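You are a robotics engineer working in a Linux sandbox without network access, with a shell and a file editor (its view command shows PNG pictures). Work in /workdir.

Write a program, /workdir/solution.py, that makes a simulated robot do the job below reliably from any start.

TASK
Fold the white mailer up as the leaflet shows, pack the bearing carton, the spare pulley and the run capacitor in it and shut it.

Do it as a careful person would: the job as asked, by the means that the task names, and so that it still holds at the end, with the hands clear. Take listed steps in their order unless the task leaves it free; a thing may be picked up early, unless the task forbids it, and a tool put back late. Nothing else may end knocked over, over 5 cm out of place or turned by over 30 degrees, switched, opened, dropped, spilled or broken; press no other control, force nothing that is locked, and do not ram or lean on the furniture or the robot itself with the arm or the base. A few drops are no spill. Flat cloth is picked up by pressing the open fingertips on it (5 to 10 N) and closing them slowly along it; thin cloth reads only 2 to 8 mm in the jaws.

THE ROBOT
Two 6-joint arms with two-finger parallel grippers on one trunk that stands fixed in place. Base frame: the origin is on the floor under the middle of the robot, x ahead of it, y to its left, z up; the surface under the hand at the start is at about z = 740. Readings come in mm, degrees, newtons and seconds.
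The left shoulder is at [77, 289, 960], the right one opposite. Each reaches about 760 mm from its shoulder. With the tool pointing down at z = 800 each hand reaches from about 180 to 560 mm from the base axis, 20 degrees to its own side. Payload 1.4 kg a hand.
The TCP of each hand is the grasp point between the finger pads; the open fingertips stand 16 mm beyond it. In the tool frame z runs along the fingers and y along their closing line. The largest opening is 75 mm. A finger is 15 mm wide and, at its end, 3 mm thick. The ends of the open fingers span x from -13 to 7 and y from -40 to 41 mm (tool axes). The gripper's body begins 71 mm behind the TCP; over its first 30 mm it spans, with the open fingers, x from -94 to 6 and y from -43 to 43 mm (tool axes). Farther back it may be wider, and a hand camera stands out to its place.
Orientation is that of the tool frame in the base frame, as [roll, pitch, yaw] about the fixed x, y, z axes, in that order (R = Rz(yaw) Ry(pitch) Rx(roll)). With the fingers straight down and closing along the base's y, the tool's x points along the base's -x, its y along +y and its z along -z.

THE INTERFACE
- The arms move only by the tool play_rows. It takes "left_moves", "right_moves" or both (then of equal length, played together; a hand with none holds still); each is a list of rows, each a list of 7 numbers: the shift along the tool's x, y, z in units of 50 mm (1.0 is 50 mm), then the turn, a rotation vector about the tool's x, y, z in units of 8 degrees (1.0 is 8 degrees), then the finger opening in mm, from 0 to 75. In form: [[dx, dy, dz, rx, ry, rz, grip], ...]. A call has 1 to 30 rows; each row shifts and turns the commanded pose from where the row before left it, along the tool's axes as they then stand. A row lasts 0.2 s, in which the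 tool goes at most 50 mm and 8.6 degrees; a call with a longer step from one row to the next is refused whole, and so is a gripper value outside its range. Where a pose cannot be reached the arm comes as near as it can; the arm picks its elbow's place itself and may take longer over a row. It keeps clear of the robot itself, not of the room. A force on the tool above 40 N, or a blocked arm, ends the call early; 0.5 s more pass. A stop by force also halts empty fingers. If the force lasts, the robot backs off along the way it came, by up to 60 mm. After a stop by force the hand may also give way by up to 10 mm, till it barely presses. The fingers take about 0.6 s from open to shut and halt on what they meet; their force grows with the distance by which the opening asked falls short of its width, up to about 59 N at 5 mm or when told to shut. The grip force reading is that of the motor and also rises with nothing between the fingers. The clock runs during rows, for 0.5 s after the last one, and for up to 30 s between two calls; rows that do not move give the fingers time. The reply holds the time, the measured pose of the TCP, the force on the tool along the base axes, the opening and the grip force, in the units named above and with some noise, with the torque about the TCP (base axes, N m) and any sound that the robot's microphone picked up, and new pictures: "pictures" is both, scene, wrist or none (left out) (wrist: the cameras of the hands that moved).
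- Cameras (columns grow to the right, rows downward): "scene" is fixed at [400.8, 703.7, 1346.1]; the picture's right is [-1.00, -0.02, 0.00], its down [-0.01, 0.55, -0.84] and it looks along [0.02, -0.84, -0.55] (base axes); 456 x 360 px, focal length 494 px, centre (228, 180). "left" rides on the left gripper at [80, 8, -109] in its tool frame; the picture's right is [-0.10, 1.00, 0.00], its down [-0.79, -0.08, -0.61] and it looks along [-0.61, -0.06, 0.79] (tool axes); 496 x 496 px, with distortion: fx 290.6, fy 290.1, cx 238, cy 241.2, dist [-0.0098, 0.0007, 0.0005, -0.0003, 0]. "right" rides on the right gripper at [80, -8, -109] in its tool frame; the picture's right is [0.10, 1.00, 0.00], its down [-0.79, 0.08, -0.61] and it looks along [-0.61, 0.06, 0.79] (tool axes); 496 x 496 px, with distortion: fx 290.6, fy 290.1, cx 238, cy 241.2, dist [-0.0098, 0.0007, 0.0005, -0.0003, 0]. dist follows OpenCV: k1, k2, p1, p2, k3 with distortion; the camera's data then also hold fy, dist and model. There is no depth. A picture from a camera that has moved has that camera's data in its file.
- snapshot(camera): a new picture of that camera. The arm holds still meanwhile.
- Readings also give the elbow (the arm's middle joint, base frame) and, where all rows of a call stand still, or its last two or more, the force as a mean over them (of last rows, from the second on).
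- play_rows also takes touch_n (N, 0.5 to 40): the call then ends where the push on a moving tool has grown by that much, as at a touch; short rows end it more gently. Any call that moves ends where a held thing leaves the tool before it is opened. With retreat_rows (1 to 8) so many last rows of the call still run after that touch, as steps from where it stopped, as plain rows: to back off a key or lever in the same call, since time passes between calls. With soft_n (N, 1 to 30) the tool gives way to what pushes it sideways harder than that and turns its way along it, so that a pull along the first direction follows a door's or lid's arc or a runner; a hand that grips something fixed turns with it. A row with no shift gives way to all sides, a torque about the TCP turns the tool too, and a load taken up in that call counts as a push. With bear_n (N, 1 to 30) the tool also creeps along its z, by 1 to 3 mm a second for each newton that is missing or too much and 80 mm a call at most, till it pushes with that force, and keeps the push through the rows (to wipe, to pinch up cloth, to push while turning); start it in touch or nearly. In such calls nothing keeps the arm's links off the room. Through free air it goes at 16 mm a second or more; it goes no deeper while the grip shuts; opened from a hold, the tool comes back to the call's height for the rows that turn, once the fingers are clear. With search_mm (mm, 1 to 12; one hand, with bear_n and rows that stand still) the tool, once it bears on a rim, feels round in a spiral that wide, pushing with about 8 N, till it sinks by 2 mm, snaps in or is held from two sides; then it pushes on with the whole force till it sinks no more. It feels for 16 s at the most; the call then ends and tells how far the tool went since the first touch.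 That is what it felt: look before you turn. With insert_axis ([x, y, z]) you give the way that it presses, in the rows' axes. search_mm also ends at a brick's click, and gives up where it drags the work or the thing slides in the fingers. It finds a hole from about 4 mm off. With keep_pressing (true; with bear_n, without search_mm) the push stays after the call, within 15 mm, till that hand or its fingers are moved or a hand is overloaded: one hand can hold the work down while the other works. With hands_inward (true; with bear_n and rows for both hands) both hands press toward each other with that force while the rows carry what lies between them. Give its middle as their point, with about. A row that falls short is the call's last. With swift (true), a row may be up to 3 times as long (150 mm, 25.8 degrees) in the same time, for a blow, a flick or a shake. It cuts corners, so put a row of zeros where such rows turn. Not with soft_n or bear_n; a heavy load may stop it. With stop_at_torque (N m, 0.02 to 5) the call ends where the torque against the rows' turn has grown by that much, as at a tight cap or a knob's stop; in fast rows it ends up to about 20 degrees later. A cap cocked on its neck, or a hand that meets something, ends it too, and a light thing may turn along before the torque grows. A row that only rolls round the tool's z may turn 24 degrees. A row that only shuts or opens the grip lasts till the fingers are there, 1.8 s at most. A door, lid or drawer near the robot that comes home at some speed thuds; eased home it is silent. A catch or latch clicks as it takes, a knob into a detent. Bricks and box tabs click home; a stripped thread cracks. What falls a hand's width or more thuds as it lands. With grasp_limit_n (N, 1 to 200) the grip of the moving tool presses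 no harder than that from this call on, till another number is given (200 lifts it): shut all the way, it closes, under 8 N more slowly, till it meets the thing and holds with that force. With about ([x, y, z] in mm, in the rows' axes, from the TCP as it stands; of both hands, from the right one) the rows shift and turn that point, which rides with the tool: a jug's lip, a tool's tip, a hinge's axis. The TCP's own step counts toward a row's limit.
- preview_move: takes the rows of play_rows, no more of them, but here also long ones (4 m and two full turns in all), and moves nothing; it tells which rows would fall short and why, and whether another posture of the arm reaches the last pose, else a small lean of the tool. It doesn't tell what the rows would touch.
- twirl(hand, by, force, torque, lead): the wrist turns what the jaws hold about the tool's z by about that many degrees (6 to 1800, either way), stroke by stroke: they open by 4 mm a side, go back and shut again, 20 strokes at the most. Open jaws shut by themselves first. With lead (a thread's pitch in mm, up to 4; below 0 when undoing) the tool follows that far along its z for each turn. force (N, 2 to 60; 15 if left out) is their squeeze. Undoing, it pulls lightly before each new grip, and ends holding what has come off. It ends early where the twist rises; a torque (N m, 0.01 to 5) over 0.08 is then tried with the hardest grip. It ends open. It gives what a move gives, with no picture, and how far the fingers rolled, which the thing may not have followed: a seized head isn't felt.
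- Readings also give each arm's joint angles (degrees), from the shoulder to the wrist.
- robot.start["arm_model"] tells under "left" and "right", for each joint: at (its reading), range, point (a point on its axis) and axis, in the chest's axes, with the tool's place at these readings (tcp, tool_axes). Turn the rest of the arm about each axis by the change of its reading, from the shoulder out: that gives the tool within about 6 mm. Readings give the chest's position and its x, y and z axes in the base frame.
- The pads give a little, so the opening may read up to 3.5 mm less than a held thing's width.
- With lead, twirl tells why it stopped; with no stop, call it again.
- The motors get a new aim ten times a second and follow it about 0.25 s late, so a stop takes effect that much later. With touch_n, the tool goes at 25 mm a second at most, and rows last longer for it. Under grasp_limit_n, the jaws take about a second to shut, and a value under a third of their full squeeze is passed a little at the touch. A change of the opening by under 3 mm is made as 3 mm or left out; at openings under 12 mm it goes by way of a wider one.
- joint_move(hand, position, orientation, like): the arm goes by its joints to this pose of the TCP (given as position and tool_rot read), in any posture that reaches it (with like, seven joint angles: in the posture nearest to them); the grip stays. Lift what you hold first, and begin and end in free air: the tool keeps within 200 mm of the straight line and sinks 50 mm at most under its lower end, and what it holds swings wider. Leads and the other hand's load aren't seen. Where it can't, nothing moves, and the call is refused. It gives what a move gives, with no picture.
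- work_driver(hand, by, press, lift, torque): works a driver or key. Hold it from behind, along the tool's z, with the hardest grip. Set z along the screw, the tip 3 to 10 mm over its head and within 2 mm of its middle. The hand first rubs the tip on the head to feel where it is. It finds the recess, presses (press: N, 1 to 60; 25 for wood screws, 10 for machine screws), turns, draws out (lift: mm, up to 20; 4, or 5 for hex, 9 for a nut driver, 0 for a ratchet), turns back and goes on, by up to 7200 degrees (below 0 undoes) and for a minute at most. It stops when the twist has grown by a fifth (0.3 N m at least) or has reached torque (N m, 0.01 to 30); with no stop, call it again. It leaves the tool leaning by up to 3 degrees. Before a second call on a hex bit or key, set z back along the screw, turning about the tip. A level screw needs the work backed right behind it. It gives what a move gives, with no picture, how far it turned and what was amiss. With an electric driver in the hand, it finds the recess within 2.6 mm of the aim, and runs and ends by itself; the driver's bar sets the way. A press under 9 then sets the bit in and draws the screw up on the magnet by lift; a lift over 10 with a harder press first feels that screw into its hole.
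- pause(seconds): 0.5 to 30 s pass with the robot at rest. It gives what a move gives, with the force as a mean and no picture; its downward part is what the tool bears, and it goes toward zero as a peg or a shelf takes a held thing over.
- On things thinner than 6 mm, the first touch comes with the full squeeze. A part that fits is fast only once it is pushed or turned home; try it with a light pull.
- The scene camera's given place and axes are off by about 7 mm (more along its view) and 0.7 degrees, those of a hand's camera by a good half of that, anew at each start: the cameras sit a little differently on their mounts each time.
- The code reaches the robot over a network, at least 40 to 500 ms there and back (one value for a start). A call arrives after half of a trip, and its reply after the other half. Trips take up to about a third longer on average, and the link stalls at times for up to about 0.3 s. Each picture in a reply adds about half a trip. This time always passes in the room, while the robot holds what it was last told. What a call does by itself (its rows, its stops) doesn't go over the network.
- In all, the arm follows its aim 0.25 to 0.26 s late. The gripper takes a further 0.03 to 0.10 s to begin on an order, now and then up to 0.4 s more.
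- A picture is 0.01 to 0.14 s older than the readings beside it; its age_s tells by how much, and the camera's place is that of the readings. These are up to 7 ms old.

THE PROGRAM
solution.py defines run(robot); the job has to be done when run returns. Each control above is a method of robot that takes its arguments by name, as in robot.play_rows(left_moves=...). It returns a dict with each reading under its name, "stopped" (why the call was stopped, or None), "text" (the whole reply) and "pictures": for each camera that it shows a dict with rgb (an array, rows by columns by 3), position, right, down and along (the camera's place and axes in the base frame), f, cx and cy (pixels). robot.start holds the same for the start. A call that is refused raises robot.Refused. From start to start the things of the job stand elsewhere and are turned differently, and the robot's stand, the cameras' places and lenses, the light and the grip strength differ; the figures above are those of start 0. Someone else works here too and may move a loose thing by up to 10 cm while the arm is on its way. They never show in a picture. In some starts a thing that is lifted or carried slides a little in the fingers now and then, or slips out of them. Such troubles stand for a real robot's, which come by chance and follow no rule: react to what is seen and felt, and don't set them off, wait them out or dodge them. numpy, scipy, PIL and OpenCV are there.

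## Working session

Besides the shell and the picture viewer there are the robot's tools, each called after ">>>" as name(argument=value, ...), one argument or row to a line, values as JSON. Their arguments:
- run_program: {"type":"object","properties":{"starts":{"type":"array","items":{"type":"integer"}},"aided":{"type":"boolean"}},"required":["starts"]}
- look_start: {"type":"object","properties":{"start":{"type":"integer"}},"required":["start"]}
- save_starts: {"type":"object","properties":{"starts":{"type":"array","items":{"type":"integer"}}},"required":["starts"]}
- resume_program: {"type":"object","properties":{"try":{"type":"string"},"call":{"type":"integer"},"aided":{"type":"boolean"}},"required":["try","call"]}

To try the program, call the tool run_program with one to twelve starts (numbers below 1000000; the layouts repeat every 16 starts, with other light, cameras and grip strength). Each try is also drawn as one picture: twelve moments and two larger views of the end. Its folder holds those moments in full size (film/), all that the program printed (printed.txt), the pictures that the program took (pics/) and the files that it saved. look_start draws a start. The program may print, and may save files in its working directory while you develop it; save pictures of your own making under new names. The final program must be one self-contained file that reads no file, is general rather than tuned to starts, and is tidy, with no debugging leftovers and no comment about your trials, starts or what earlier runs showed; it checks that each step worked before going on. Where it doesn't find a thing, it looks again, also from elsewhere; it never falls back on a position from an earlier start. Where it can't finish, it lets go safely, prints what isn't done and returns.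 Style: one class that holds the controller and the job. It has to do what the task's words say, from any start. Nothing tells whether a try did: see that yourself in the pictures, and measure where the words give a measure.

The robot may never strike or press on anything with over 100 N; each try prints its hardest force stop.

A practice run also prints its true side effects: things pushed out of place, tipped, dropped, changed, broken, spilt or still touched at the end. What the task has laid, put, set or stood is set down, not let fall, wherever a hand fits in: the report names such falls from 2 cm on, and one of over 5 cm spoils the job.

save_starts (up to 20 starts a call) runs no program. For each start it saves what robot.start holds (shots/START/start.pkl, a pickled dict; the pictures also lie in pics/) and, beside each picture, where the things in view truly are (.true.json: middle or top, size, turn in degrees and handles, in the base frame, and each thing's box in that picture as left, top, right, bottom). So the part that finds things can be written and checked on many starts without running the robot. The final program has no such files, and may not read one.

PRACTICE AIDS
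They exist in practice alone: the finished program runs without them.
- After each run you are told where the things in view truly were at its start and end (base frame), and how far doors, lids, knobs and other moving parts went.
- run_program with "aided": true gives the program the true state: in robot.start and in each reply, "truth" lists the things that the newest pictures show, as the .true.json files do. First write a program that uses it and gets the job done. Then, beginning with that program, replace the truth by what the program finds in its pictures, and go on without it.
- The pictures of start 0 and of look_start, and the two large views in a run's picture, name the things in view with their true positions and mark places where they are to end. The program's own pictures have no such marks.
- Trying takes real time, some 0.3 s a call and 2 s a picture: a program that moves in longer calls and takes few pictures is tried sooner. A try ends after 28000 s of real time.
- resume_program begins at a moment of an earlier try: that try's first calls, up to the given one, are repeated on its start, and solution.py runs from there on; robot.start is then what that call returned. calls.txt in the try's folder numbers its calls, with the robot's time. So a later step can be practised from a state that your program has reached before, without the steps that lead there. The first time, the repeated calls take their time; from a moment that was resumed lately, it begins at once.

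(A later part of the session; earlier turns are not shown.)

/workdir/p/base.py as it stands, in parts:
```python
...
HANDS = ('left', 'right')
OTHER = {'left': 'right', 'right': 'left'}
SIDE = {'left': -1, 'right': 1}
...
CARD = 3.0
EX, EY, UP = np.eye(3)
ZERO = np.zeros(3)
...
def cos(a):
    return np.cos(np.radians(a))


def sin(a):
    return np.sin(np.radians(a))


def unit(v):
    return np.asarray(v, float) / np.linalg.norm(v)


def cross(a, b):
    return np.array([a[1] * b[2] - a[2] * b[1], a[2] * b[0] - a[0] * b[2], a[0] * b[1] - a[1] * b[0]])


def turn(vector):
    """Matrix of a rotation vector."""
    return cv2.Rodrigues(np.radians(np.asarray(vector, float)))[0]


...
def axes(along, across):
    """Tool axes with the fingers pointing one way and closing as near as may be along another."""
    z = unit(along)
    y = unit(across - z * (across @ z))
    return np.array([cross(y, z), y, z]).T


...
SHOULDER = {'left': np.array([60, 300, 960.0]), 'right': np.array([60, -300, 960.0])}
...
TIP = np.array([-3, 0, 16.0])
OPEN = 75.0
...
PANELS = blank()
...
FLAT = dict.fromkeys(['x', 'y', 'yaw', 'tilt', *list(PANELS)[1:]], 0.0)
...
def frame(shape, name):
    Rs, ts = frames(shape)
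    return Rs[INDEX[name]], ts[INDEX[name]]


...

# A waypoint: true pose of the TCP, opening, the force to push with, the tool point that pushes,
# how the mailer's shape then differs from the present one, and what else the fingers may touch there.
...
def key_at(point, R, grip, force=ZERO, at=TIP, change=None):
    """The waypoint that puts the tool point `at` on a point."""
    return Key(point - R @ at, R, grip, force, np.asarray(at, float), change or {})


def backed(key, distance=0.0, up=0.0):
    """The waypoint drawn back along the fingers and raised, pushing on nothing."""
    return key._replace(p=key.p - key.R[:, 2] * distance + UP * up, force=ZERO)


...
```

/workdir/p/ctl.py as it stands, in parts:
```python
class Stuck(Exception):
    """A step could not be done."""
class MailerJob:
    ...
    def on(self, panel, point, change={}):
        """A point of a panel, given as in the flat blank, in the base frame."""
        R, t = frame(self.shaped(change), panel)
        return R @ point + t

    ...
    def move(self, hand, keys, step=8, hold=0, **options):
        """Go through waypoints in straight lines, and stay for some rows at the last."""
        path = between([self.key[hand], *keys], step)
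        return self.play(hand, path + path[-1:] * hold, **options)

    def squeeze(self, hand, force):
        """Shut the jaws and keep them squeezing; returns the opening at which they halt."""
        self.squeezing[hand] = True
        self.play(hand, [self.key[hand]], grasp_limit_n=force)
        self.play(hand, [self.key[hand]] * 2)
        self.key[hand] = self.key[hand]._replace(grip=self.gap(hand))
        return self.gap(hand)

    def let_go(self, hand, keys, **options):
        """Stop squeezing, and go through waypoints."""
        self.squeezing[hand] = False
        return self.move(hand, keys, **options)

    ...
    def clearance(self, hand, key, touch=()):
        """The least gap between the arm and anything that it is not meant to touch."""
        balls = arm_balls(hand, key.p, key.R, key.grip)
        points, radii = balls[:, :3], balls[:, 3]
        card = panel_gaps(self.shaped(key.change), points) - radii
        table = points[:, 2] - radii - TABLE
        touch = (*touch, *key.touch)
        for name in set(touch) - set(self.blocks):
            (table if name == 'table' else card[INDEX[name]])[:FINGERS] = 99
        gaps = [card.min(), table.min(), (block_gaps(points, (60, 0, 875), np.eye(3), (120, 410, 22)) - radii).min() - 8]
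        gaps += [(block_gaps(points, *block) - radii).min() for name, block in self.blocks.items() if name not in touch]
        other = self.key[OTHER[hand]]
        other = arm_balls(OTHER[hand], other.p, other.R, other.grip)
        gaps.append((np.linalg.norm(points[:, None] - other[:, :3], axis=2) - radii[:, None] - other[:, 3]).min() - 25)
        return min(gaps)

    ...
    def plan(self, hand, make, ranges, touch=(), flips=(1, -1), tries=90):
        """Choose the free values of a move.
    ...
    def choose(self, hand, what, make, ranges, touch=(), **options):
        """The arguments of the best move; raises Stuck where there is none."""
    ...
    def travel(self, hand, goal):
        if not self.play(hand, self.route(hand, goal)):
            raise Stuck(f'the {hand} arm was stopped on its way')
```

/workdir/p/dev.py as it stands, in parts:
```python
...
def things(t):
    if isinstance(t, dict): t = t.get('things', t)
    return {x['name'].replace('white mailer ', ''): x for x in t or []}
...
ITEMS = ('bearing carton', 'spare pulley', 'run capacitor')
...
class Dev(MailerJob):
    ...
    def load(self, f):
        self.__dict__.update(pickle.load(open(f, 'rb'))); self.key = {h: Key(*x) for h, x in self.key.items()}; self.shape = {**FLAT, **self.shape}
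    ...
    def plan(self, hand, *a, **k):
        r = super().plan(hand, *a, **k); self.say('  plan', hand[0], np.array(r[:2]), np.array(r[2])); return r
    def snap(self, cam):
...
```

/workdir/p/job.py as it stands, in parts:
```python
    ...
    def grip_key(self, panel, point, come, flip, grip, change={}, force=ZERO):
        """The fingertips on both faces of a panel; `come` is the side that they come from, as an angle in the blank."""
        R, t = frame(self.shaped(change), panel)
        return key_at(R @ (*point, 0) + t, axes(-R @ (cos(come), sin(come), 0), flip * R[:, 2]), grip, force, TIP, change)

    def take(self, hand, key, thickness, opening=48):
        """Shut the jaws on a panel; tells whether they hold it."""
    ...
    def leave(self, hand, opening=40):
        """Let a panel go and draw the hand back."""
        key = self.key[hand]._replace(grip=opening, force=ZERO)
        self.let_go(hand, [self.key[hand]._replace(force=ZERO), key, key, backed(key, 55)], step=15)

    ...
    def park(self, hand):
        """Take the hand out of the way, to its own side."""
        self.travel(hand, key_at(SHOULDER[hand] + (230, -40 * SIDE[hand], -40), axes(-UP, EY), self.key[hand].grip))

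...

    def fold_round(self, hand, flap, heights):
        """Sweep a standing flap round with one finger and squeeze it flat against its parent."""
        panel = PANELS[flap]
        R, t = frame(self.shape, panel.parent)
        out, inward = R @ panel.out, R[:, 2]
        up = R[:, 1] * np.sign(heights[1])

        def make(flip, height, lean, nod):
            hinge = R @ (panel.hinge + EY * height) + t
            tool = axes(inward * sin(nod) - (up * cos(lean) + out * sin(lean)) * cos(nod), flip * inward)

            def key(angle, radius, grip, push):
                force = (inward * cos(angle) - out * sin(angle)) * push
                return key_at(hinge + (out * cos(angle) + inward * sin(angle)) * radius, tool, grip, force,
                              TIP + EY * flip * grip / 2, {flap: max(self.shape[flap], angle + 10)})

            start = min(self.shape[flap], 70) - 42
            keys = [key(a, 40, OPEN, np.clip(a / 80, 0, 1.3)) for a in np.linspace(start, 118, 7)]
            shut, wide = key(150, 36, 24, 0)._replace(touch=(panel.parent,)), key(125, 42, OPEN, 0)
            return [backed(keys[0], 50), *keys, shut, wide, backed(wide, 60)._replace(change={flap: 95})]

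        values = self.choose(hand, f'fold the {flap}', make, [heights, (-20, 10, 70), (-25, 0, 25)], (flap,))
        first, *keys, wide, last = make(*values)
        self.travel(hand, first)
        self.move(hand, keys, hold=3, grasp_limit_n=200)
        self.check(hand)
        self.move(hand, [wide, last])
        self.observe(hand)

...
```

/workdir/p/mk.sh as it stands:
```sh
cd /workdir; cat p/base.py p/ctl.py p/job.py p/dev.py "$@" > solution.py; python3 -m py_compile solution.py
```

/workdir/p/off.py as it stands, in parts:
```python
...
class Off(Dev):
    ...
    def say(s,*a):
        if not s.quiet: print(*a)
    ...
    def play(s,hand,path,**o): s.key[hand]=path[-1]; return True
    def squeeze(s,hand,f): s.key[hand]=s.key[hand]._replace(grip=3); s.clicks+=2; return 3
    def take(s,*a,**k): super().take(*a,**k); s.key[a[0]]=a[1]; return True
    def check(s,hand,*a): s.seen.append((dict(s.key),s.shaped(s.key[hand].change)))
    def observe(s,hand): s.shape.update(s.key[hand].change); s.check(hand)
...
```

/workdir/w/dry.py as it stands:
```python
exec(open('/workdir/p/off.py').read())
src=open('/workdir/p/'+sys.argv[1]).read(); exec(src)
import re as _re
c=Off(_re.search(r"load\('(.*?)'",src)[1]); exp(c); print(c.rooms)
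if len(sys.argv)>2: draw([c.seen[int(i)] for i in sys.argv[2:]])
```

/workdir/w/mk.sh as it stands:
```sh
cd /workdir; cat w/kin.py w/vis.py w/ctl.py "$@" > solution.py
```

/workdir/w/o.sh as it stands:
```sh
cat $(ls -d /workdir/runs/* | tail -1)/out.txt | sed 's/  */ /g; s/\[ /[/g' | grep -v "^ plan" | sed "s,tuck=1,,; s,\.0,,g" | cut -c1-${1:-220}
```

>>> resume_program(
  try="038_start0",
  call=332,
  aided=true,
)

```text
start 0: the program ran to its end; ended at 634 s after 53 calls; force stops 0; side effects: none; picture: runs/040_start0/film.png
truly, at the start (base frame, mm): white mailer middle [374.0, -138.0, 741.0], turned -129.0 degrees; bearing carton middle [509.0, 118.0, 749.0], turned 107.0 degrees; white mailer inside top [377.0, -140.0, 743.0], turned -129.0 degrees; spare pulley middle [564.0, -58.0, 749.0], turned -30.0 degrees; run capacitor middle [620.0, 89.0, 750.0], turned -49.0 degrees; white mailer right outer wall middle [296.0, -235.0, 741.0], turned to -0.0 degrees (shut 90.0, open 0.0); white mailer back wall middle [445.0, -195.0, 741.0], turned to -0.0 degrees (shut 90.0, open 0.0); white mailer left front ear middle [378.0, 9.0, 741.0], turned to -0.0 degrees (shut 90.0, open 0.0); white mailer right back ear middle [371.0, -284.0, 741.0], turned to 0.0 degrees (shut 90.0, open 0.0); white mailer right wall top middle [274.0, -262.0, 741.0], turned to 0.0 degrees (shut 90.0, open 0.0); white mailer front wall middle [304.0, -81.0, 741.0], turned to 0.0 degrees (shut 90.0, open 0.0); white mailer right front ear middle [232.0, -172.0, 741.0], turned to -0.0 degrees (shut 90.0, open 0.0); white mailer right inner wall middle [252.0, -289.0, 741.0], turned to 0.0 degrees (shut 90.0, open 0.0); white mailer left outer wall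 middle [453.0, -40.0, 741.0], turned to -0.0 degrees (shut 90.0, open 0.0); white mailer lid middle [514.0, -250.0, 741.0], turned to -0.0 degrees (shut 90.0, open 0.0); white mailer right lid wing middle [448.0, -333.0, 741.0], turned to 0.0 degrees (shut 90.0, open 0.0)
truly, at the end (base frame, mm): white mailer middle [408.0, -152.0, 741.0], turned -108.0 degrees; bearing carton middle [509.0, 118.0, 749.0], turned 107.0 degrees; white mailer inside top [412.0, -154.0, 743.0], turned -108.0 degrees; spare pulley middle [569.0, -44.0, 749.0], turned -37.0 degrees; run capacitor middle [620.0, 89.0, 750.0], turned -49.0 degrees; white mailer right wall top middle [381.0, -238.0, 805.0], turned to 80.8 degrees (shut 90.0, open 0.0); white mailer right inner wall middle [382.0, -235.0, 775.0], turned to 98.4 degrees (shut 90.0, open 0.0); white mailer right outer wall middle [380.0, -241.0, 773.0], turned to 89.6 degrees (shut 90.0, open 0.0); white mailer right front ear middle [349.0, -228.0, 772.0], turned to 89.5 degrees (shut 90.0, open 0.0); white mailer right lid wing middle [435.0, -272.0, 863.0], turned to 0.1 degrees (shut 90.0, open 0.0); white mailer lid middle [467.0, -171.0, 862.0], turned to -0.7 degrees (shut 90.0, open 0.0); white mailer front wall middle [352.0, -134.0, 773.0], turned to 89.0 degrees (shut 90.0, open 0.0); white mailer back wall middle [465.0, -171.0, 773.0], turned to 89.1 degrees (shut 90.0, open 0.0); white mailer tuck flap middle [469.0, -172.0, 947.0], turned to -0.0 degrees (shut 90.0, open 0.0); white mailer left wall top middle [436.0, -67.0, 805.0], turned to 84.6 degrees (shut 90.0, open 0.0); white mailer left inner wall middle [435.0, -70.0, 774.0], turned to 94.7 degrees (shut 90.0, open 0.0)
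truly, parts that move: white mailer right outer wall turns from 90 (shut) to 0 (open) degrees: -0 at the start, -0 to 90.4 on the way, 89.6 at the end; white mailer back wall turns from 90 (shut) to 0 (open) degrees: -0 at the start, -0 to 89.5 on the way, 89.1 at the end; white mailer left front ear turns from 90 (shut) to 0 (open) degrees: -0 at the start, -0 to 89.7 on the way, 89.5 at the end; white mailer right back ear turns from 90 (shut) to 0 (open) degrees: 0 at the start, 0 to 90 on the way, 89.6 at the end; white mailer right wall top turns from 90 (shut) to 0 (open) degrees: 0 at the start, 0 to 99.3 on the way, 80.8 at the end; white mailer front wall turns from 90 (shut) to 0 (open) degrees: 0 at the start, 0 to 89 on the way, 89 at the end; white mailer right front ear turns from 90 (shut) to 0 (open) degrees: -0 at the start, -0 to 90 on the way, 89.5 at the end; white mailer right inner wall turns from 90 (shut) to 0 (open) degrees: 0 at the start, 0 to 112.1 on the way, 98.4 at the end
```

```bash
cd /workdir; sh w/o.sh 220
```

```text
# 343 r tips [72 -11 66] [112 -8 66] err [-1 4 0] g40/0 [403, -155, 741] -107 0 front=88 back=89 lfe=90 lbe=90 lo=90 lt=84 li=96 rfe=84 rbe=82
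# 350 r tips [91 -3 109] [91 -3 109] err [-1 -3 0] g0/45 [404, -154, 742] -108 1 front=88 lfe=90 lo=90 lt=85 li=96 rfe=89 rbe=89 ro=89 rt=7 ri=6
# 352 r tips [68 0 89] [97 1 40] err [1 1 1] g57/2 [404, -154, 741] -108 0 front=88 lfe=90 lo=90 lt=84 li=96 rfe=90 rbe=90 ro=90 rt=42 ri=12
# 354 r tips [54 -1 70] [97 -1 32] err [2 -1 -3] g57/0 [404, -154, 741] -108 0 front=88 lfe=90 lo=90 lt=84 li=96 rfe=90 rbe=90 ro=90 rt=80 ri=9
# 356 r tips [67 0 58] [97 -1 33] err [1 -1 -3] g39/4 [405, -153, 741] -107 0 front=88 lfe=90 lo=90 lt=84 li=96 rfe=90 rbe=90 ro=90 rt=99 ri=14
# 358 r tips [54 -2 51] [95 -2 32] err [0 -2 -2] g45/2 [405, -153, 741] -107 0 front=88 lfe=90 lo=90 lt=84 li=96 rfe=90 rbe=90 ro=90 rt=99 ri=19
# 360 r tips [64 -2 37] [94 -2 31] err [0 -2 0] g30/2 [405, -153, 741] -107 0 front=88 lfe=90 lo=90 lt=84 li=96 rfe=90 rbe=90 ro=90 rt=99 ri=48
# 362 r tips [71 -2 32] [93 -2 31] err [-2 -2 5] g23/6 [405, -153, 741] -107 0 front=88 back=89 lfe=90 lo=90 lt=84 li=96 rfe=90 rbe=90 ro=90 rt=99 ri=60
# 366 r tips [85 0 31] [93 0 31] err [-1 0 5] g8/43 [406, -152, 741] -107 0 front=88 lfe=90 lbe=90 lo=90 lt=84 li=96 rfe=90 ro=90 rt=68 ri=112
# 370 r tips [85 -1 31] [94 -1 31] err [0 -1 5] g8/42 [406, -152, 741] -107 0 front=88 back=89 lfe=90 lo=90 lt=84 li=96 rfe=90 ro=90 rt=68 ri=112
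# 375 r tips [85 -5 24] [94 -5 24] err [0 -4 -3] g8/49 [406, -153, 741] -107 0 front=88 back=89 lfe=90 lo=90 lt=84 li=96 rfe=90 ro=90 rt=70 ri=110
TXT 378 ['heard: click, click']
# 379 r tips [86 -5 22] [95 -5 22] err [1 -5 -4] g9/5 [406, -153, 741] -107 0 front=88 back=89 lfe=90 lo=90 lt=84 li=96 rfe=90 ro=90 rt=80 ri=100
# 385 r tips [62 0 90] [123 0 90] err [1 0 -1] g60/0 [408, -152, 741] -108 0 front=89 back=89 lt=85 li=95 rfe=90 ro=90 rt=81 ri=98
n 385
```

```bash
cd /workdir
ls shots/0 shots/0/pics 2>/dev/null | head -20; cat > w/lay.py <<'E'
exec(open('/workdir/p/off.py').read())
import glob
def truth(k):
    T={}
    for f in glob.glob(f'/workdir/shots/{k}/**/*.true.json',recursive=True): T.update(things(json.load(open(f))))
    return T
E
cat > w/t.py <<'E'
exec(open('/workdir/w/lay.py').read())
print({n:{k:v for k,v in t.items() if k!='box'} for n,t in truth(0).items() if n in ITEMS or 'leaf' in n or 'card' in n}, list(truth(0)))
im=np.full((4*330,4*380,3),255,'u1')
for k in range(16):
    T=truth(k); m=T['white mailer']; o=np.array([k%4*380+190,k//4*330+320]); pr=lambda P:np.round(o+np.c_[-np.atleast_2d(P)[:,1],-np.atleast_2d(P)[:,0]]*0.33+(-20,0)).astype('i4')
    sh={**FLAT,'x':m['centre'][0],'y':m['centre'][1],'yaw':m['yaw']}
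    for n,P in PANELS.items():
        R,t=frame(sh,n); cv2.polylines(im,[pr(np.c_[P.outline,np.zeros(len(P.outline))]@R.T+t)],True,(0,0,0),1)
    for n,t in T.items():
        if n in ITEMS or 'leaf' in n:
            s=np.array(t['size'][:2])/2; Q=np.array([[1,1],[1,-1],[-1,-1],[-1,1]])*s@turn(UP*t['yaw'])[:2,:2].T+t['centre'][:2]; cv2.polylines(im,[pr(Q)],True,{'b':(255,0,0),'s':(0,150,0),'r':(0,0,255)}.get(n[0],(150,150,150)),2)
    for h in HANDS: cv2.circle(im,tuple(pr(SHOULDER[h])[0].tolist()),4,(0,0,0),-1); cv2.ellipse(im,tuple(pr(SHOULDER[h])[0].tolist()),(175,175),0,215,325,(200,170,220),1)
    cv2.putText(im,str(k),tuple((o+(-180,-290)).tolist()),0,0.7,(0,0,0),2)
    print(k,m['centre'][:2],m['yaw'],[(T[n]['centre'][:2],round(np.hypot(*(T[n]['centre'][:2]-SHOULDER['left'][:2]))),round(np.hypot(*(T[n]['centre'][:2]-SHOULDER['right'][:2])))) if n in T else None for n in ITEMS])
cv2.imwrite('w/v.png',im)
E
python3 w/t.py | sed 's/\.0//g'
```

```text
shots/0:
pics
start.pkl

shots/0/pics:
000_left.json
000_left.png
000_left.true.json
000_right.json
000_right.png
000_right.true.json
000_scene.json
000_scene.png
000_scene.true.json
{'bearing carton': {'name': 'bearing carton', 'centre': [509, 118, 749], 'size': [50, 50, 18], 'yaw': 107, 'tilt': 0, 'foot_top_z': [740, 758]}, 'spare pulley': {'name': 'spare pulley', 'centre': [564, -58, 749], 'size': [48, 48, 19], 'yaw': -30, 'tilt': 0, 'foot_top_z': [740, 759]}, 'run capacitor': {'name': 'run capacitor', 'centre': [620, 89, 750], 'size': [48, 40, 20], 'yaw': -49, 'tilt': 0, 'foot_top_z': [740, 760]}} ['white mailer', 'bearing carton', 'inside', 'spare pulley', 'run capacitor', 'right outer wall', 'back wall', 'left front ear', 'right back ear', 'right wall top', 'front wall', 'right front ear', 'right inner wall', 'left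 outer wall', 'lid', 'right lid wing']
0 [374, -138] -129 [([509, 118], 484, 613), ([564, -58], 618, 559), ([620, 89], 598, 682)]
1 [318, -241] -138 [([566, 23], 577, 600), ([551, -172], 681, 507), ([691, -114], 755, 658)]
2 [319, -343] -118 [([552, -261], 746, 494), ([681, -288], 855, 621), ([576, 7], 593, 600)]
3 [400, -198] -119 [([587, 159], 546, 699), ([696, -112], 758, 663), ([488, 90], 477, 579)]
4 [317, 68] -61 [([414, 365], 360, 753), ([397, 460], 373, 831), ([531, 350], 474, 803)]
5 [303, -107] -128 [([563, -85], 633, 547), ([594, -166], 709, 551), ([573, 46], 572, 619)]
6 [330, -189] -158 [([659, -232], 801, 603), ([633, -75], 685, 616), ([514, 59], 514, 579)]
7 [375, -196] -138 [([743, -108], 796, 709), ([684, 42], 675, 712), ([539, 53], 539, 595)]
8 [431, -81] -56 [([383, 264], 325, 650), ([598, 196], 548, 732), ([282, 175], 255, 524)]
9 [326, -196] -162 [([663, -6], 676, 671), ([735, -198], 839, 683), ([614, 66], 601, 664)]
10 [327, -222] -115 [([693, -223], 821, 638), ([613, 88], 592, 676), ([584, -27], 618, 591)]
11 [302, -190] -124 [([586, -14], 613, 599), ([628, -139], 718, 590), ([529, 109], 506, 622)]
12 [271, 70] -61 [([360, 411], 320, 772), ([433, 299], 373, 706), ([277, 454], 266, 785)]
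13 [397, -221] -166 [([508, 82], 498, 589), ([631, 51], 623, 670), ([579, 144], 542, 683)]
14 [319, -164] -154 [([470, 22], 495, 521), ([684, -68], 724, 666), ([587, -54], 635, 582)]
15 [285, 84] -73 [([498, 456], 465, 874), ([502, 301], 442, 746), ([323, 439], 297, 784)]
```

View /workdir/w/v.png

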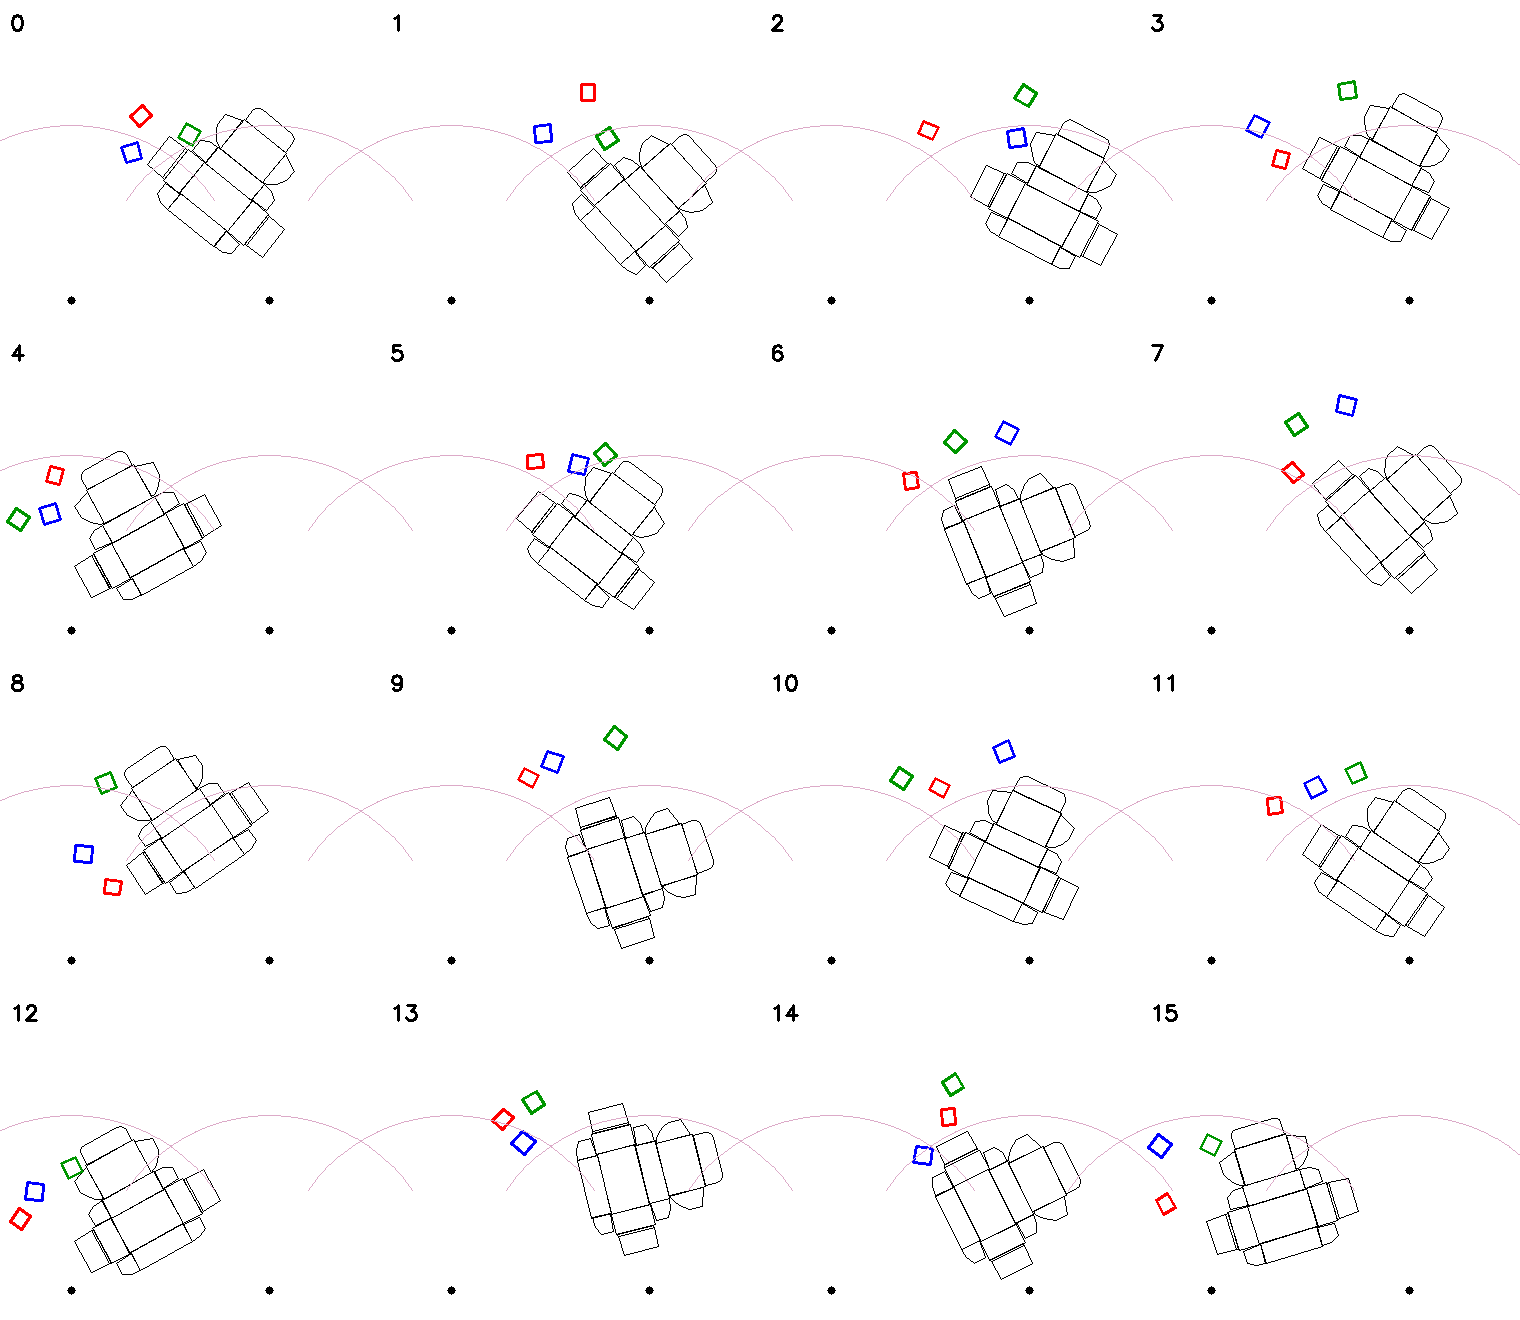

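```bash
cd /workdir; cat > w/t.py <<'E'
exec(open('/workdir/w/lay.py').read())
rows={n:[] for n in ITEMS}
for k in range(16):
  for cam in ('left','right','scene'):
    im=cv2.imread(f'shots/{k}/pics/000_{cam}.png'); T=things(json.load(open(f'shots/{k}/pics/000_{cam}.true.json')))
    for n in ITEMS:
        if n in T:
            b=[v for kk,v in T[n].items() if 'box' in kk][0]; c=np.array([b[0]+b[2],b[1]+b[3]])/2; s=max(b[2]-b[0],b[3]-b[1])
            if min(b[:2])>3 and b[2]<im.shape[1]-3 and b[3]<im.shape[0]-3: rows[n].append((s,k,cam,cv2.resize(cv2.getRectSubPix(im,(int(s*1.4),)*2,tuple(c)),(180,180),interpolation=cv2.INTER_CUBIC)))
out=[]
for n in ITEMS:
    r=sorted(rows[n],key=lambda x:-x[0]); print(n,[x[:3] for x in r[:8]],len(r)); out.append(np.hstack([x[3] for x in r[:8]]))
cv2.imwrite('w/v.png',np.vstack(out))
E
python3 w/t.py
```

```text
Traceback (most recent call last):
  File "/workdir/w/t.py", line 8, in <module>
    b=[v for kk,v in T[n].items() if 'box' in kk][0]; c=np.array([b[0]+b[2],b[1]+b[3]])/2; s=max(b[2]-b[0],b[3]-b[1])
      ~~~~~~~~~~~~~~~~~~~~~~~~~~~~~~~~~~~~~~~~~~~^^^
IndexError: list index out of range
```

View /workdir/w/v.png

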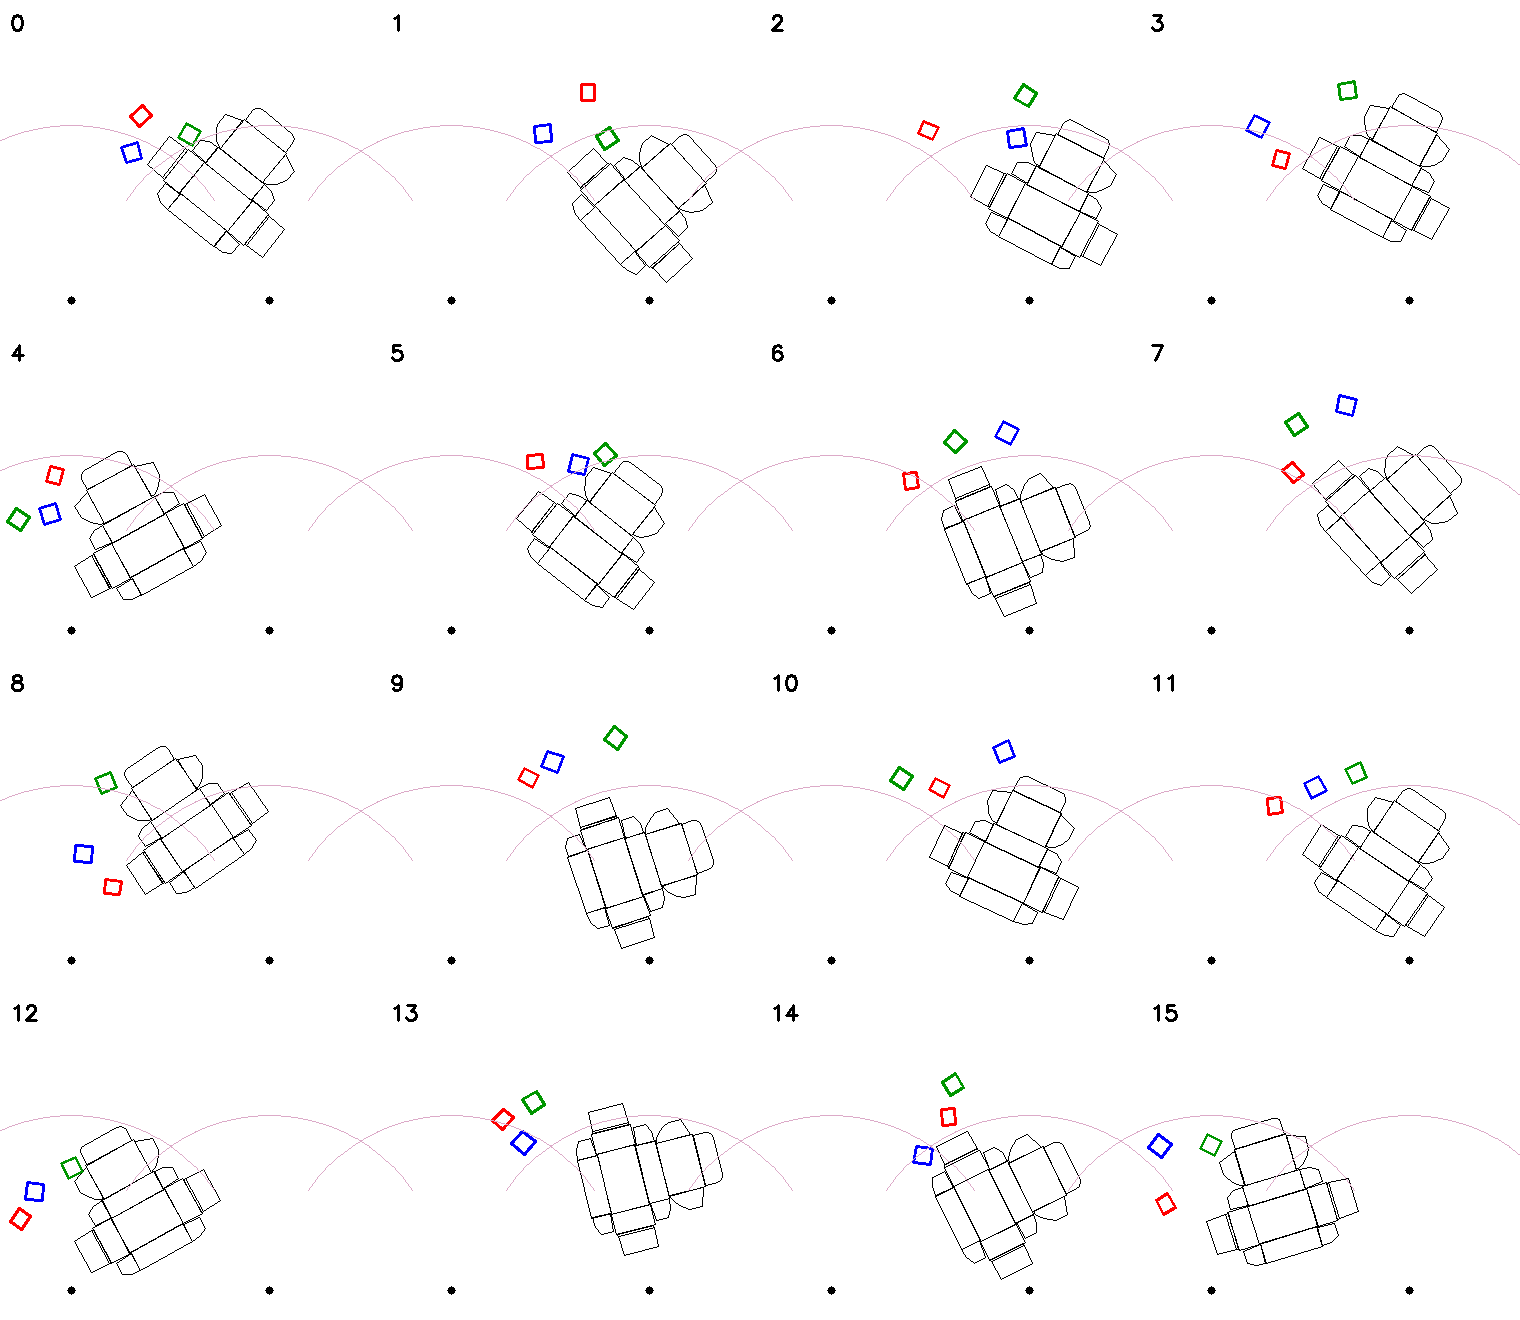

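```bash
cd /workdir; python3 -c "
import json;d=json.load(open('shots/0/pics/000_scene.true.json'));print({k:str(v)[:150] for k,v in d.items()})"; sed -i "s/b=\[v for kk,v in T\[n\].items() if 'box' in kk\]\[0\]/J=json.load(open(f'shots\/{k}\/pics\/000_{cam}.true.json')); b=[v for kk,v in J.items() if 'box' in kk][0][n]/" w/t.py; python3 w/t.py
```

```text
{'time_s': '0.0', 'things': "[{'name': 'white mailer', 'centre': [374.0, -138.0, 741.0], 'size': [186.0, 118.0, 3.0], 'yaw': -129.0, 'tilt': 0, 'foot_top_z': [740.0, 743.0], 'box'"}Traceback (most recent call last):
  File "/workdir/w/t.py", line 8, in <module>
    J=json.load(open(f'shots/{k}/pics/000_{cam}.true.json')); b=[v for kk,v in J.items() if 'box' in kk][0][n]; c=np.array([b[0]+b[2],b[1]+b[3]])/2; s=max(b[2]-b[0],b[3]-b[1])
                                                                ~~~~~~~~~~~~~~~~~~~~~~~~~~~~~~~~~~~~~~~~^^^
IndexError: list index out of range
```

```bash
cd /workdir; sed -i "s/J=json.*\[0\]\[n\];/b=T[n].get('box') or [0,0,0,0];/" w/t.py; python3 w/t.py
```

```text
bearing carton [(53, 14, 'right'), (51, 0, 'right'), (51, 4, 'left'), (49, 8, 'left'), (48, 1, 'left'), (48, 13, 'right'), (47, 15, 'left'), (44, 0, 'left')] 37
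spare pulley [(42, 4, 'left'), (41, 12, 'right'), (38, 15, 'right'), (35, 15, 'left'), (32, 12, 'left'), (31, 1, 'right'), (30, 0, 'right'), (30, 5, 'right')] 31
run capacitor [(69, 8, 'right'), (62, 15, 'left'), (58, 8, 'left'), (53, 3, 'right'), (53, 12, 'left'), (42, 4, 'right'), (41, 7, 'left'), (39, 13, 'right')] 38
```

View /workdir/w/v.png

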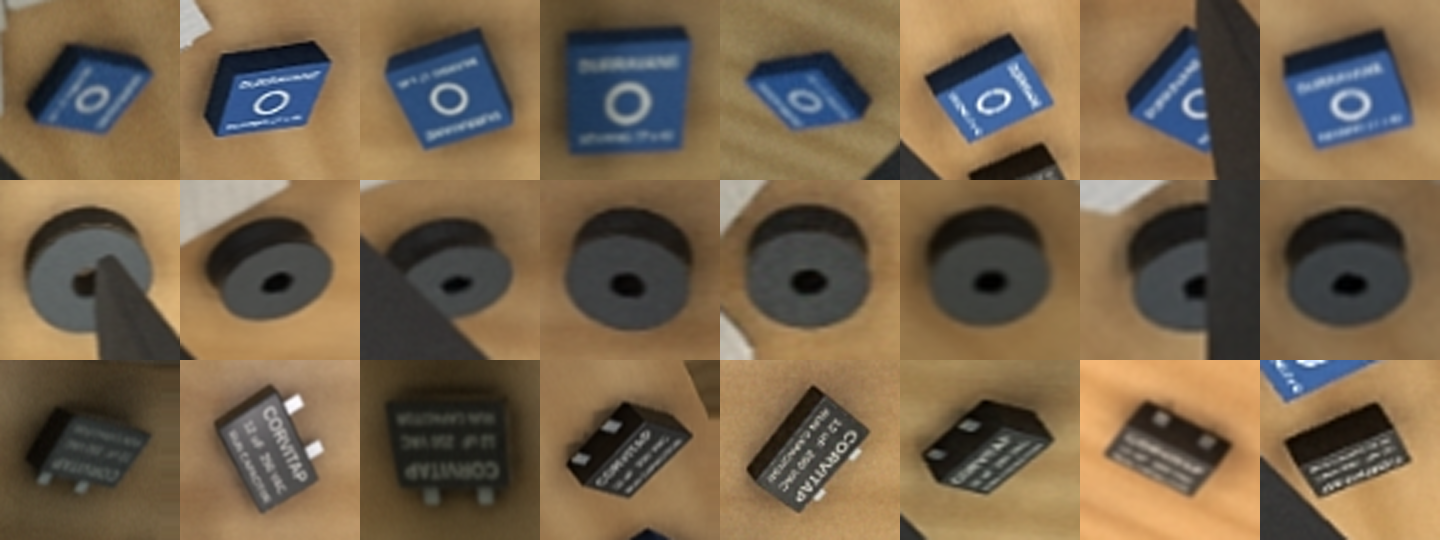

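```bash
cd /workdir; python3 - <<'E'
s=open('p/base.py').read()
s=s.replace('''# A waypoint: true pose''','''# The parts: half their size, their place in the mailer, and the turns at which the jaws may take them.
Part = namedtuple('Part', 'half slot turns')
PARTS = {'bearing carton': Part(np.array([25, 25, 9.0]), (-34, -14), (0, 90, 180, 270)),
         'spare pulley': Part(np.array([24, 24, 9.5]), (18, 27), range(0, 360, 45)),
         'run capacitor': Part(np.array([24, 20, 10.0]), (33, -25), (0, 180))}

# A waypoint: true pose''')
open('p/base.py','w').write(s)
s=open('p/ctl.py').read()
s=s.replace('''        points, radii = balls[:, :3], balls[:, 3]
''','''        if self.squeezing[hand] and key.grip > 30:
            balls = np.vstack([balls, (*key.p + 10 * key.R[:, 2], 34)])
        points, radii = balls[:, :3], balls[:, 3]
''')
open('p/ctl.py','w').write(s)
s=open('p/job.py').read()
s=s.replace("def fold_round(self, hand, flap, heights):","def fold_round(self, hand, flap, heights, leans=(-20, 10, 70), reach=150):")
s=s.replace("shut, wide = key(150, 36, 24, 0)","shut, wide = key(reach, 36, 36 * sin(reach) + 6, 0)").replace("[heights, (-20, 10, 70), (-25, 0, 25)]","[heights, leans, (-25, 0, 25)]")
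s+='''
    # ------------------------------------------------------------ packing

    def part_key(self, centre, across, pitch, grip):
        """The jaws on both sides of a part that stands at a point, their tips just over what it stands on."""
        tool = axes(-UP, across) @ turn(-EY * pitch)
        corner = centre + cross(UP, across) * (pitch / 3 - 14) + UP * (3.5 + 20 * max(0, -sin(pitch)))
        return key_at(corner + cross(UP, across) * 2 * (14 - pitch / 3) * 1, tool, grip, at=np.array([7, 0, 16.0]))._replace(at=TIP)

    def packing(self, part):
        """How to carry a part to its place in the mailer: the maker of the waypoints and its ranges."""
        half, slot, turns = PARTS[part]

        def make(flip, pitch, back):
            centre, R, _ = self.blocks[part]
            pick = self.part_key(centre - UP * half[2], R @ turn(UP * flip[0]) @ EX, pitch, OPEN)._replace(touch=(part, 'table'))
            floor, middle = frame(self.shape, 'floor')
            put = self.part_key(floor @ (*slot, CARD / 2) + middle, flip[1] * floor[:, 0], pitch + back, 2 * half[0] + 6)
            put = put._replace(touch=('floor', *PARTS), force=-UP * 2)
            return [backed(pick, 40, 45), pick, backed(pick, 0, 90), backed(put, 0, 85), backed(put, 0, 40), put]

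        return make, [(-10, 15, 45), (-12, 0, 12)], [(a, s) for a in turns for s in (1, -1)]

    def carry(self, hand, part, keys):
        """Take a part and set it down in the mailer."""
        hover, pick, lifted, over, _, put = keys
        width = 2 * PARTS[part].half[0]
        self.move(hand, [backed(pick, 10, 25), pick], step=12, hold=1)
        if abs(self.squeeze(hand, 30) - width + 1.5) > 4.5:
            self.let_go(hand, [pick, pick, hover], step=15)
            return
        self.check(hand, [hand])
        self.move(hand, [lifted._replace(grip=width)], step=15)
        del self.blocks[part]
        self.travel(hand, over._replace(grip=width))
        if self.gap(hand) < width - 8:
            self.let_go(hand, [over])
            return
        self.check(hand, [hand])
        self.move(hand, [put], hold=2)
        self.check(hand, [hand])
        self.let_go(hand, [put._replace(force=ZERO)], hold=2)
        self.move(hand, [over], step=12)

    def drag(self, hand, part, goal):
        """Draw a part along the table with the fingertips pressed on its top."""
        centre = self.blocks[part][0]
        shift = np.r_[goal - centre[:2], 0]
        top = centre + UP * PARTS[part].half[2] + unit(shift) * 8

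        def make(flip, roll, far, near):
            keys = []
            for t in np.linspace(0, 1, 4):
                ahead = unit((top + shift * t - SHOULDER[hand]) * (1, 1, 0))
                lean = far + (near - far) * t
                tool = axes(ahead * sin(lean) - UP * cos(lean), cross(UP, ahead)) @ turn(UP * roll)
                corner = TIP - EX * 10 * np.clip(tool[2, 0] * 4, -1, 1)
                keys.append(key_at(top + shift * t + UP, tool, 0, -UP * 7 + unit(shift) * 2 * (t > 0), corner))
            return [backed(keys[0], 20, 40), *keys, backed(keys[-1], 0, 45)]

        keys = make(*self.choose(hand, f'reach the {part}', make, [(-110, 0, 110), (0, 25, 65), (0, 25, 50)], (part,), flips=(1,)))
        self.travel(hand, keys[0])
        self.move(hand, [backed(keys[1]), keys[1]], hold=1)
        self.check(hand, [hand])
        self.move(hand, keys[2:-1], hold=1)
        self.check(hand, [hand])
        self.move(hand, [backed(keys[-2]), keys[-1]], step=15)
        self.observe(hand)

    def pack(self, part):
        make, ranges, flips = self.packing(part)
        (cost, room, values), hand = min((self.plan(hand, make, ranges, flips=flips, tries=40), hand) for hand in HANDS)
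        if room < 0:
            return False
        self.travel(hand, make(*values)[0])
        self.observe(hand)
        self.carry(hand, part, make(*values))
        self.observe(hand)
        return True

    # ------------------------------------------------------------ the lid

    def hold_lid(self, hand, bend=0):
        """Take the upright lid by its tuck flap, and bend that forward if asked."""
        s, lid, tuck = SIDE[hand], self.shape['lid'], self.shape['tuck']

        def make(flip, spot, slant, back):
            steps = np.linspace((lid, tuck), (back, bend), 6) if bend else [(lid, tuck), (0, 0)]
            keys = [self.grip_key('tuck', (s * spot, 268), 90 - s * slant, flip, 3, {'lid': a, 'tuck': b}) for a, b in steps]
            return [backed(keys[0], 55)._replace(grip=48), *keys]

        keys = make(*self.choose(hand, 'hold the lid', make, [(-20, 25, 50), (-30, 20, 65), (-8, 0, 12)], ('tuck',)))
        if not self.take(hand, keys[1], CARD):
            raise Stuck('the tuck flap was not caught')
        self.move(hand, keys[2:], hold=2)
        self.check(hand, [hand])
        self.move(hand, [key for key in keys[:0:-1] if key.change['tuck'] >= 0.59 * bend - 15][:None if bend else 1])
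        self.shape.update(self.key[hand].change)

    def shut_lid(self, hand):
        """With one finger on the tuck flap and one on the lid, steer the flap in behind the front wall and press."""
        floor = frame(self.shape, 'floor')[0]
        lid, tuck = self.shape['lid'], self.shape['tuck']

        def make(flip, spot, nod):
            def key(change, lean, grip, panel, press):
                on_tuck, on_lid = self.on('tuck', (spot, 267, -1.5), change), self.on('lid', (spot, 205, -1.5), change)
                line = (on_lid - on_tuck) @ floor
                if grip is None:
                    lean, grip = np.degrees(np.arctan2(line[2], line[1])), np.linalg.norm(line)
                tool = axes(floor @ (sin(nod), sin(lean) * cos(nod), -cos(lean) * cos(nod)), floor @ (0, cos(lean), sin(lean)) * flip)
                point, side = (on_tuck, -1) if panel == 'tuck' else (on_lid, 1)
                return key_at(point, tool, grip, -UP * press, TIP + (-8 * np.clip(nod / 10, -1, 1) * flip, side * flip * grip / 2, 0), change)

            keys = [key({'lid': a, 'tuck': b}, 0, OPEN, 'tuck', 1) for a, b in np.linspace((lid, tuck), (max(lid, 36), max(tuck, 65)), 3)]
            keys += [key({'lid': a, 'tuck': b}, 0, None, 'tuck', 2) for a, b in ((46, 88), (50, 104), (53, 119), (62, 117), (70, 112))]
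            keys += [key({'lid': a, 'tuck': 180 - a}, 12, OPEN, 'lid', press) for a, press in ((74, 3), (90, 5), (90, 12))]
            return [backed(keys[0], 0, 35), *keys, backed(keys[-1], 0, 60)]

        first, *keys, last = make(*self.choose(hand, 'shut the lid', make, [(-35, 0, 35), (-45, 0, 45)], ('tuck', 'lid')))
        self.travel(hand, first)
        for k in keys:
            self.move(hand, [k], hold=1, grasp_limit_n=200)
            self.check(hand, [OTHER[hand]])
        self.move(hand, [last])
        self.observe(hand)
'''
s=s.replace('''        corner = centre + cross(UP, across) * (pitch / 3 - 14) + UP * (3.5 + 20 * max(0, -sin(pitch)))
        return key_at(corner + cross(UP, across) * 2 * (14 - pitch / 3) * 1, tool, grip, at=np.array([7, 0, 16.0]))._replace(at=TIP)''','''        corner = centre + cross(UP, across) * (14 - pitch / 3) + UP * (3.5 + 20 * max(0, -sin(pitch)))
        return key_at(corner, tool, grip, at=TIP + 10 * EX)''')
open('p/job.py','w').write(s)
s=open('p/off.py').read()
s=s.replace("def squeeze(s,hand,f): s.key[hand]=s.key[hand]._replace(grip=3); s.clicks+=2; return 3","""def squeeze(s,hand,f): s.key[hand]=s.key[hand]._replace(grip=48 if f==30 else 3); s.squeezing[hand]=True; s.clicks+=2; return s.key[hand].grip
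    def gap(s,hand): return s.key[hand].grip
    def drag(s,hand,part,goal): super().drag(hand,part,goal); c,R,h=s.blocks[part]; s.blocks[part]=(np.r_[goal,c[2]],R,h)
    def carry(s,hand,part,keys): super().carry(hand,part,keys); R,t=frame(s.shape,'floor'); s.blocks[part]=(R@(*PARTS[part].slot,11)+t,R,PARTS[part].half)""")
open('p/off.py','w').write(s)
E
cat > p/x2.py <<'E'
def exp(c):
    c.load('/workdir/runs/040_start0/st385.pkl')
    c.park('right')
    c.say(c.pack('bearing carton'))
    c.drag('left','spare pulley',np.array([500,20]))
    c.say(c.pack('spare pulley'))
    c.drag('left','run capacitor',np.array([500,70]))
    c.say(c.pack('run capacitor'))
    for h in HANDS: c.park(h)
    c.hold_lid('right')
    c.fold_round('left','left wing',(178,192,205),(20,55,80),175)
    c.leave('right'); c.park('right'); c.park('left'); c.observe('left')
    c.hold_lid('left')
    c.fold_round('right','right wing',(178,192,205),(20,55,80),175)
    c.leave('left'); c.park('left'); c.observe('left')
    c.hold_lid('right',90)
    c.leave('right'); c.observe('right')
    c.shut_lid('right')
E
time python3 w/dry.py x2.py
```

```text
Traceback (most recent call last):
  File "/workdir/w/dry.py", line 4, in <module>
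    c=Off(_re.search(r"load\('(.*?)'",src)[1]); exp(c); print(c.rooms)
                                                ~~~^^^
  File "<string>", line 4, in exp
  File "<string>", line 909, in pack
  File "<string>", line 909, in <genexpr>
  File "<string>", line 993, in plan
ValueError: setting an array element with a sequence. The requested array has an inhomogeneous shape after 1 dimensions. The detected shape was (3,) + inhomogeneous part.

real	0m0.853s
user	0m0.901s
sys	0m0.073s
```

```bash
cd /workdir; sed -i "s/np.array(r\[:2\]), np.array(r\[2\]))/np.array(r[:2]), r[2][0], np.array(r[2][1:]))/" p/dev.py; time python3 w/dry.py x2.py
```

```text
  plan l [70.8  3.9] (0, -1) [21.5  1.2]
  plan r [80.7  3.9] (0, -1) [41.5 -2.8]
True
  plan l [1.7 6.9] 1 [-47.2  30.4  22.7]
  plan l [11.9 10.6] (90, -1) [40.3  2. ]
  plan r [27362.1   -36.9] (225, -1) [43.2  1.3]
True
  plan l [0.2 7.7] 1 [ 0.1 30.6 26.2]
  plan l [88.6  1.7] (180, -1) [27.4  1.4]
  plan r [81739.9   -60.1] (180, -1) [ 41.2 -12. ]
True
  plan r [0.1 6.9] -1 [24.5 25.4  0. ]
  plan l [149.6   2.6] -1 [191.6  80.   -9.6]
  plan l [985.9  -5. ] 1 [ 2.1 65.  -0.1]
hold the lid
[ -27.   76.  -76.   73.  -64. -109.] room -5 clear 24 card 24 left wing ball -9 table 192 {'leaf': 252, 'bear': 188, 'spar': 207, 'run ': 215}
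[ -32.   76.  -69.   57.  -62. -120.] room -2 clear 1 card 1 left wing ball -1 table 168 {'leaf': 244, 'bear': 157, 'spar': 166, 'run ': 180}
[ -32.   76.  -69.   57.  -62. -120.] room -2 clear 1 card 1 left wing ball -1 table 168 {'leaf': 244, 'bear': 157, 'spar': 166, 'run ': 180}
  plan r [ 0.4 15. ] -1 [189.9  57.9  -1.4]
  plan r [18.5  5.4] -1 [30.6 22.8 -8. ]
  plan r [4.7 6.8] -1 [  0.5 -26.1]
[('reach the spare pulley', 7), ('reach the run capacitor', 8), ('hold the lid', 7), ('fold the left wing', 3), ('hold the lid', -5), ('fold the right wing', 15), ('hold the lid', 5), ('shut the lid', 7)]
real	0m8.128s
user	0m8.291s
sys	0m0.040s
```

```bash
cd /workdir; sed -i "s/\[(-20, 25, 50), (-30, 20, 65), (-8, 0, 12)\]/[(-20, 25, 50), (-30, 20, 90), (-8, 0, 12)]/" p/job.py
python3 - <<'E'
s=open('/workdir/p/x2.py').read()
s=s[:s.index("    c.hold_lid('right')")]+'''    c.hold_lid('left')
    c.fold_round('right','right wing',(178,192,205),(20,55,80),175)
    c.leave('left'); c.park('left'); c.park('right'); c.observe('left')
    c.hold_lid('right')
    c.fold_round('left','left wing',(178,192,205),(20,55,90),175)
    c.leave('right'); c.park('left'); c.observe('left')
    c.hold_lid('right',90)
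    c.leave('right'); c.observe('right')
    c.shut_lid('right')
'''
open('/workdir/p/x2.py','w').write(s)
E
python3 w/dry.py x2.py | tail -12; sh p/mk.sh p/x2.py
```

```text
True
  plan l [0.2 7.7] 1 [ 0.1 30.6 26.2]
  plan l [88.6  1.7] (180, -1) [27.4  1.4]
  plan r [81739.9   -60.1] (180, -1) [ 41.2 -12. ]
True
  plan l [8.7 7.3] -1 [33.3 82.5 -0.6]
  plan r [ 0.3 15.5] -1 [192.6  59.4  -2. ]
  plan r [0.1 7.1] -1 [25.  23.9 -1. ]
  plan l [23.7  6.5] -1 [178.   90.  -10.7]
  plan r [4.8 6.8] 1 [14.2 31.4 -7.1]
  plan r [4.6 6.6] -1 [  0.9 -25.5]
[('reach the spare pulley', 7), ('reach the run capacitor', 8), ('hold the lid', 7), ('fold the right wing', 15), ('hold the lid', 7), ('fold the left wing', 6), ('hold the lid', 7), ('shut the lid', 7)]
```

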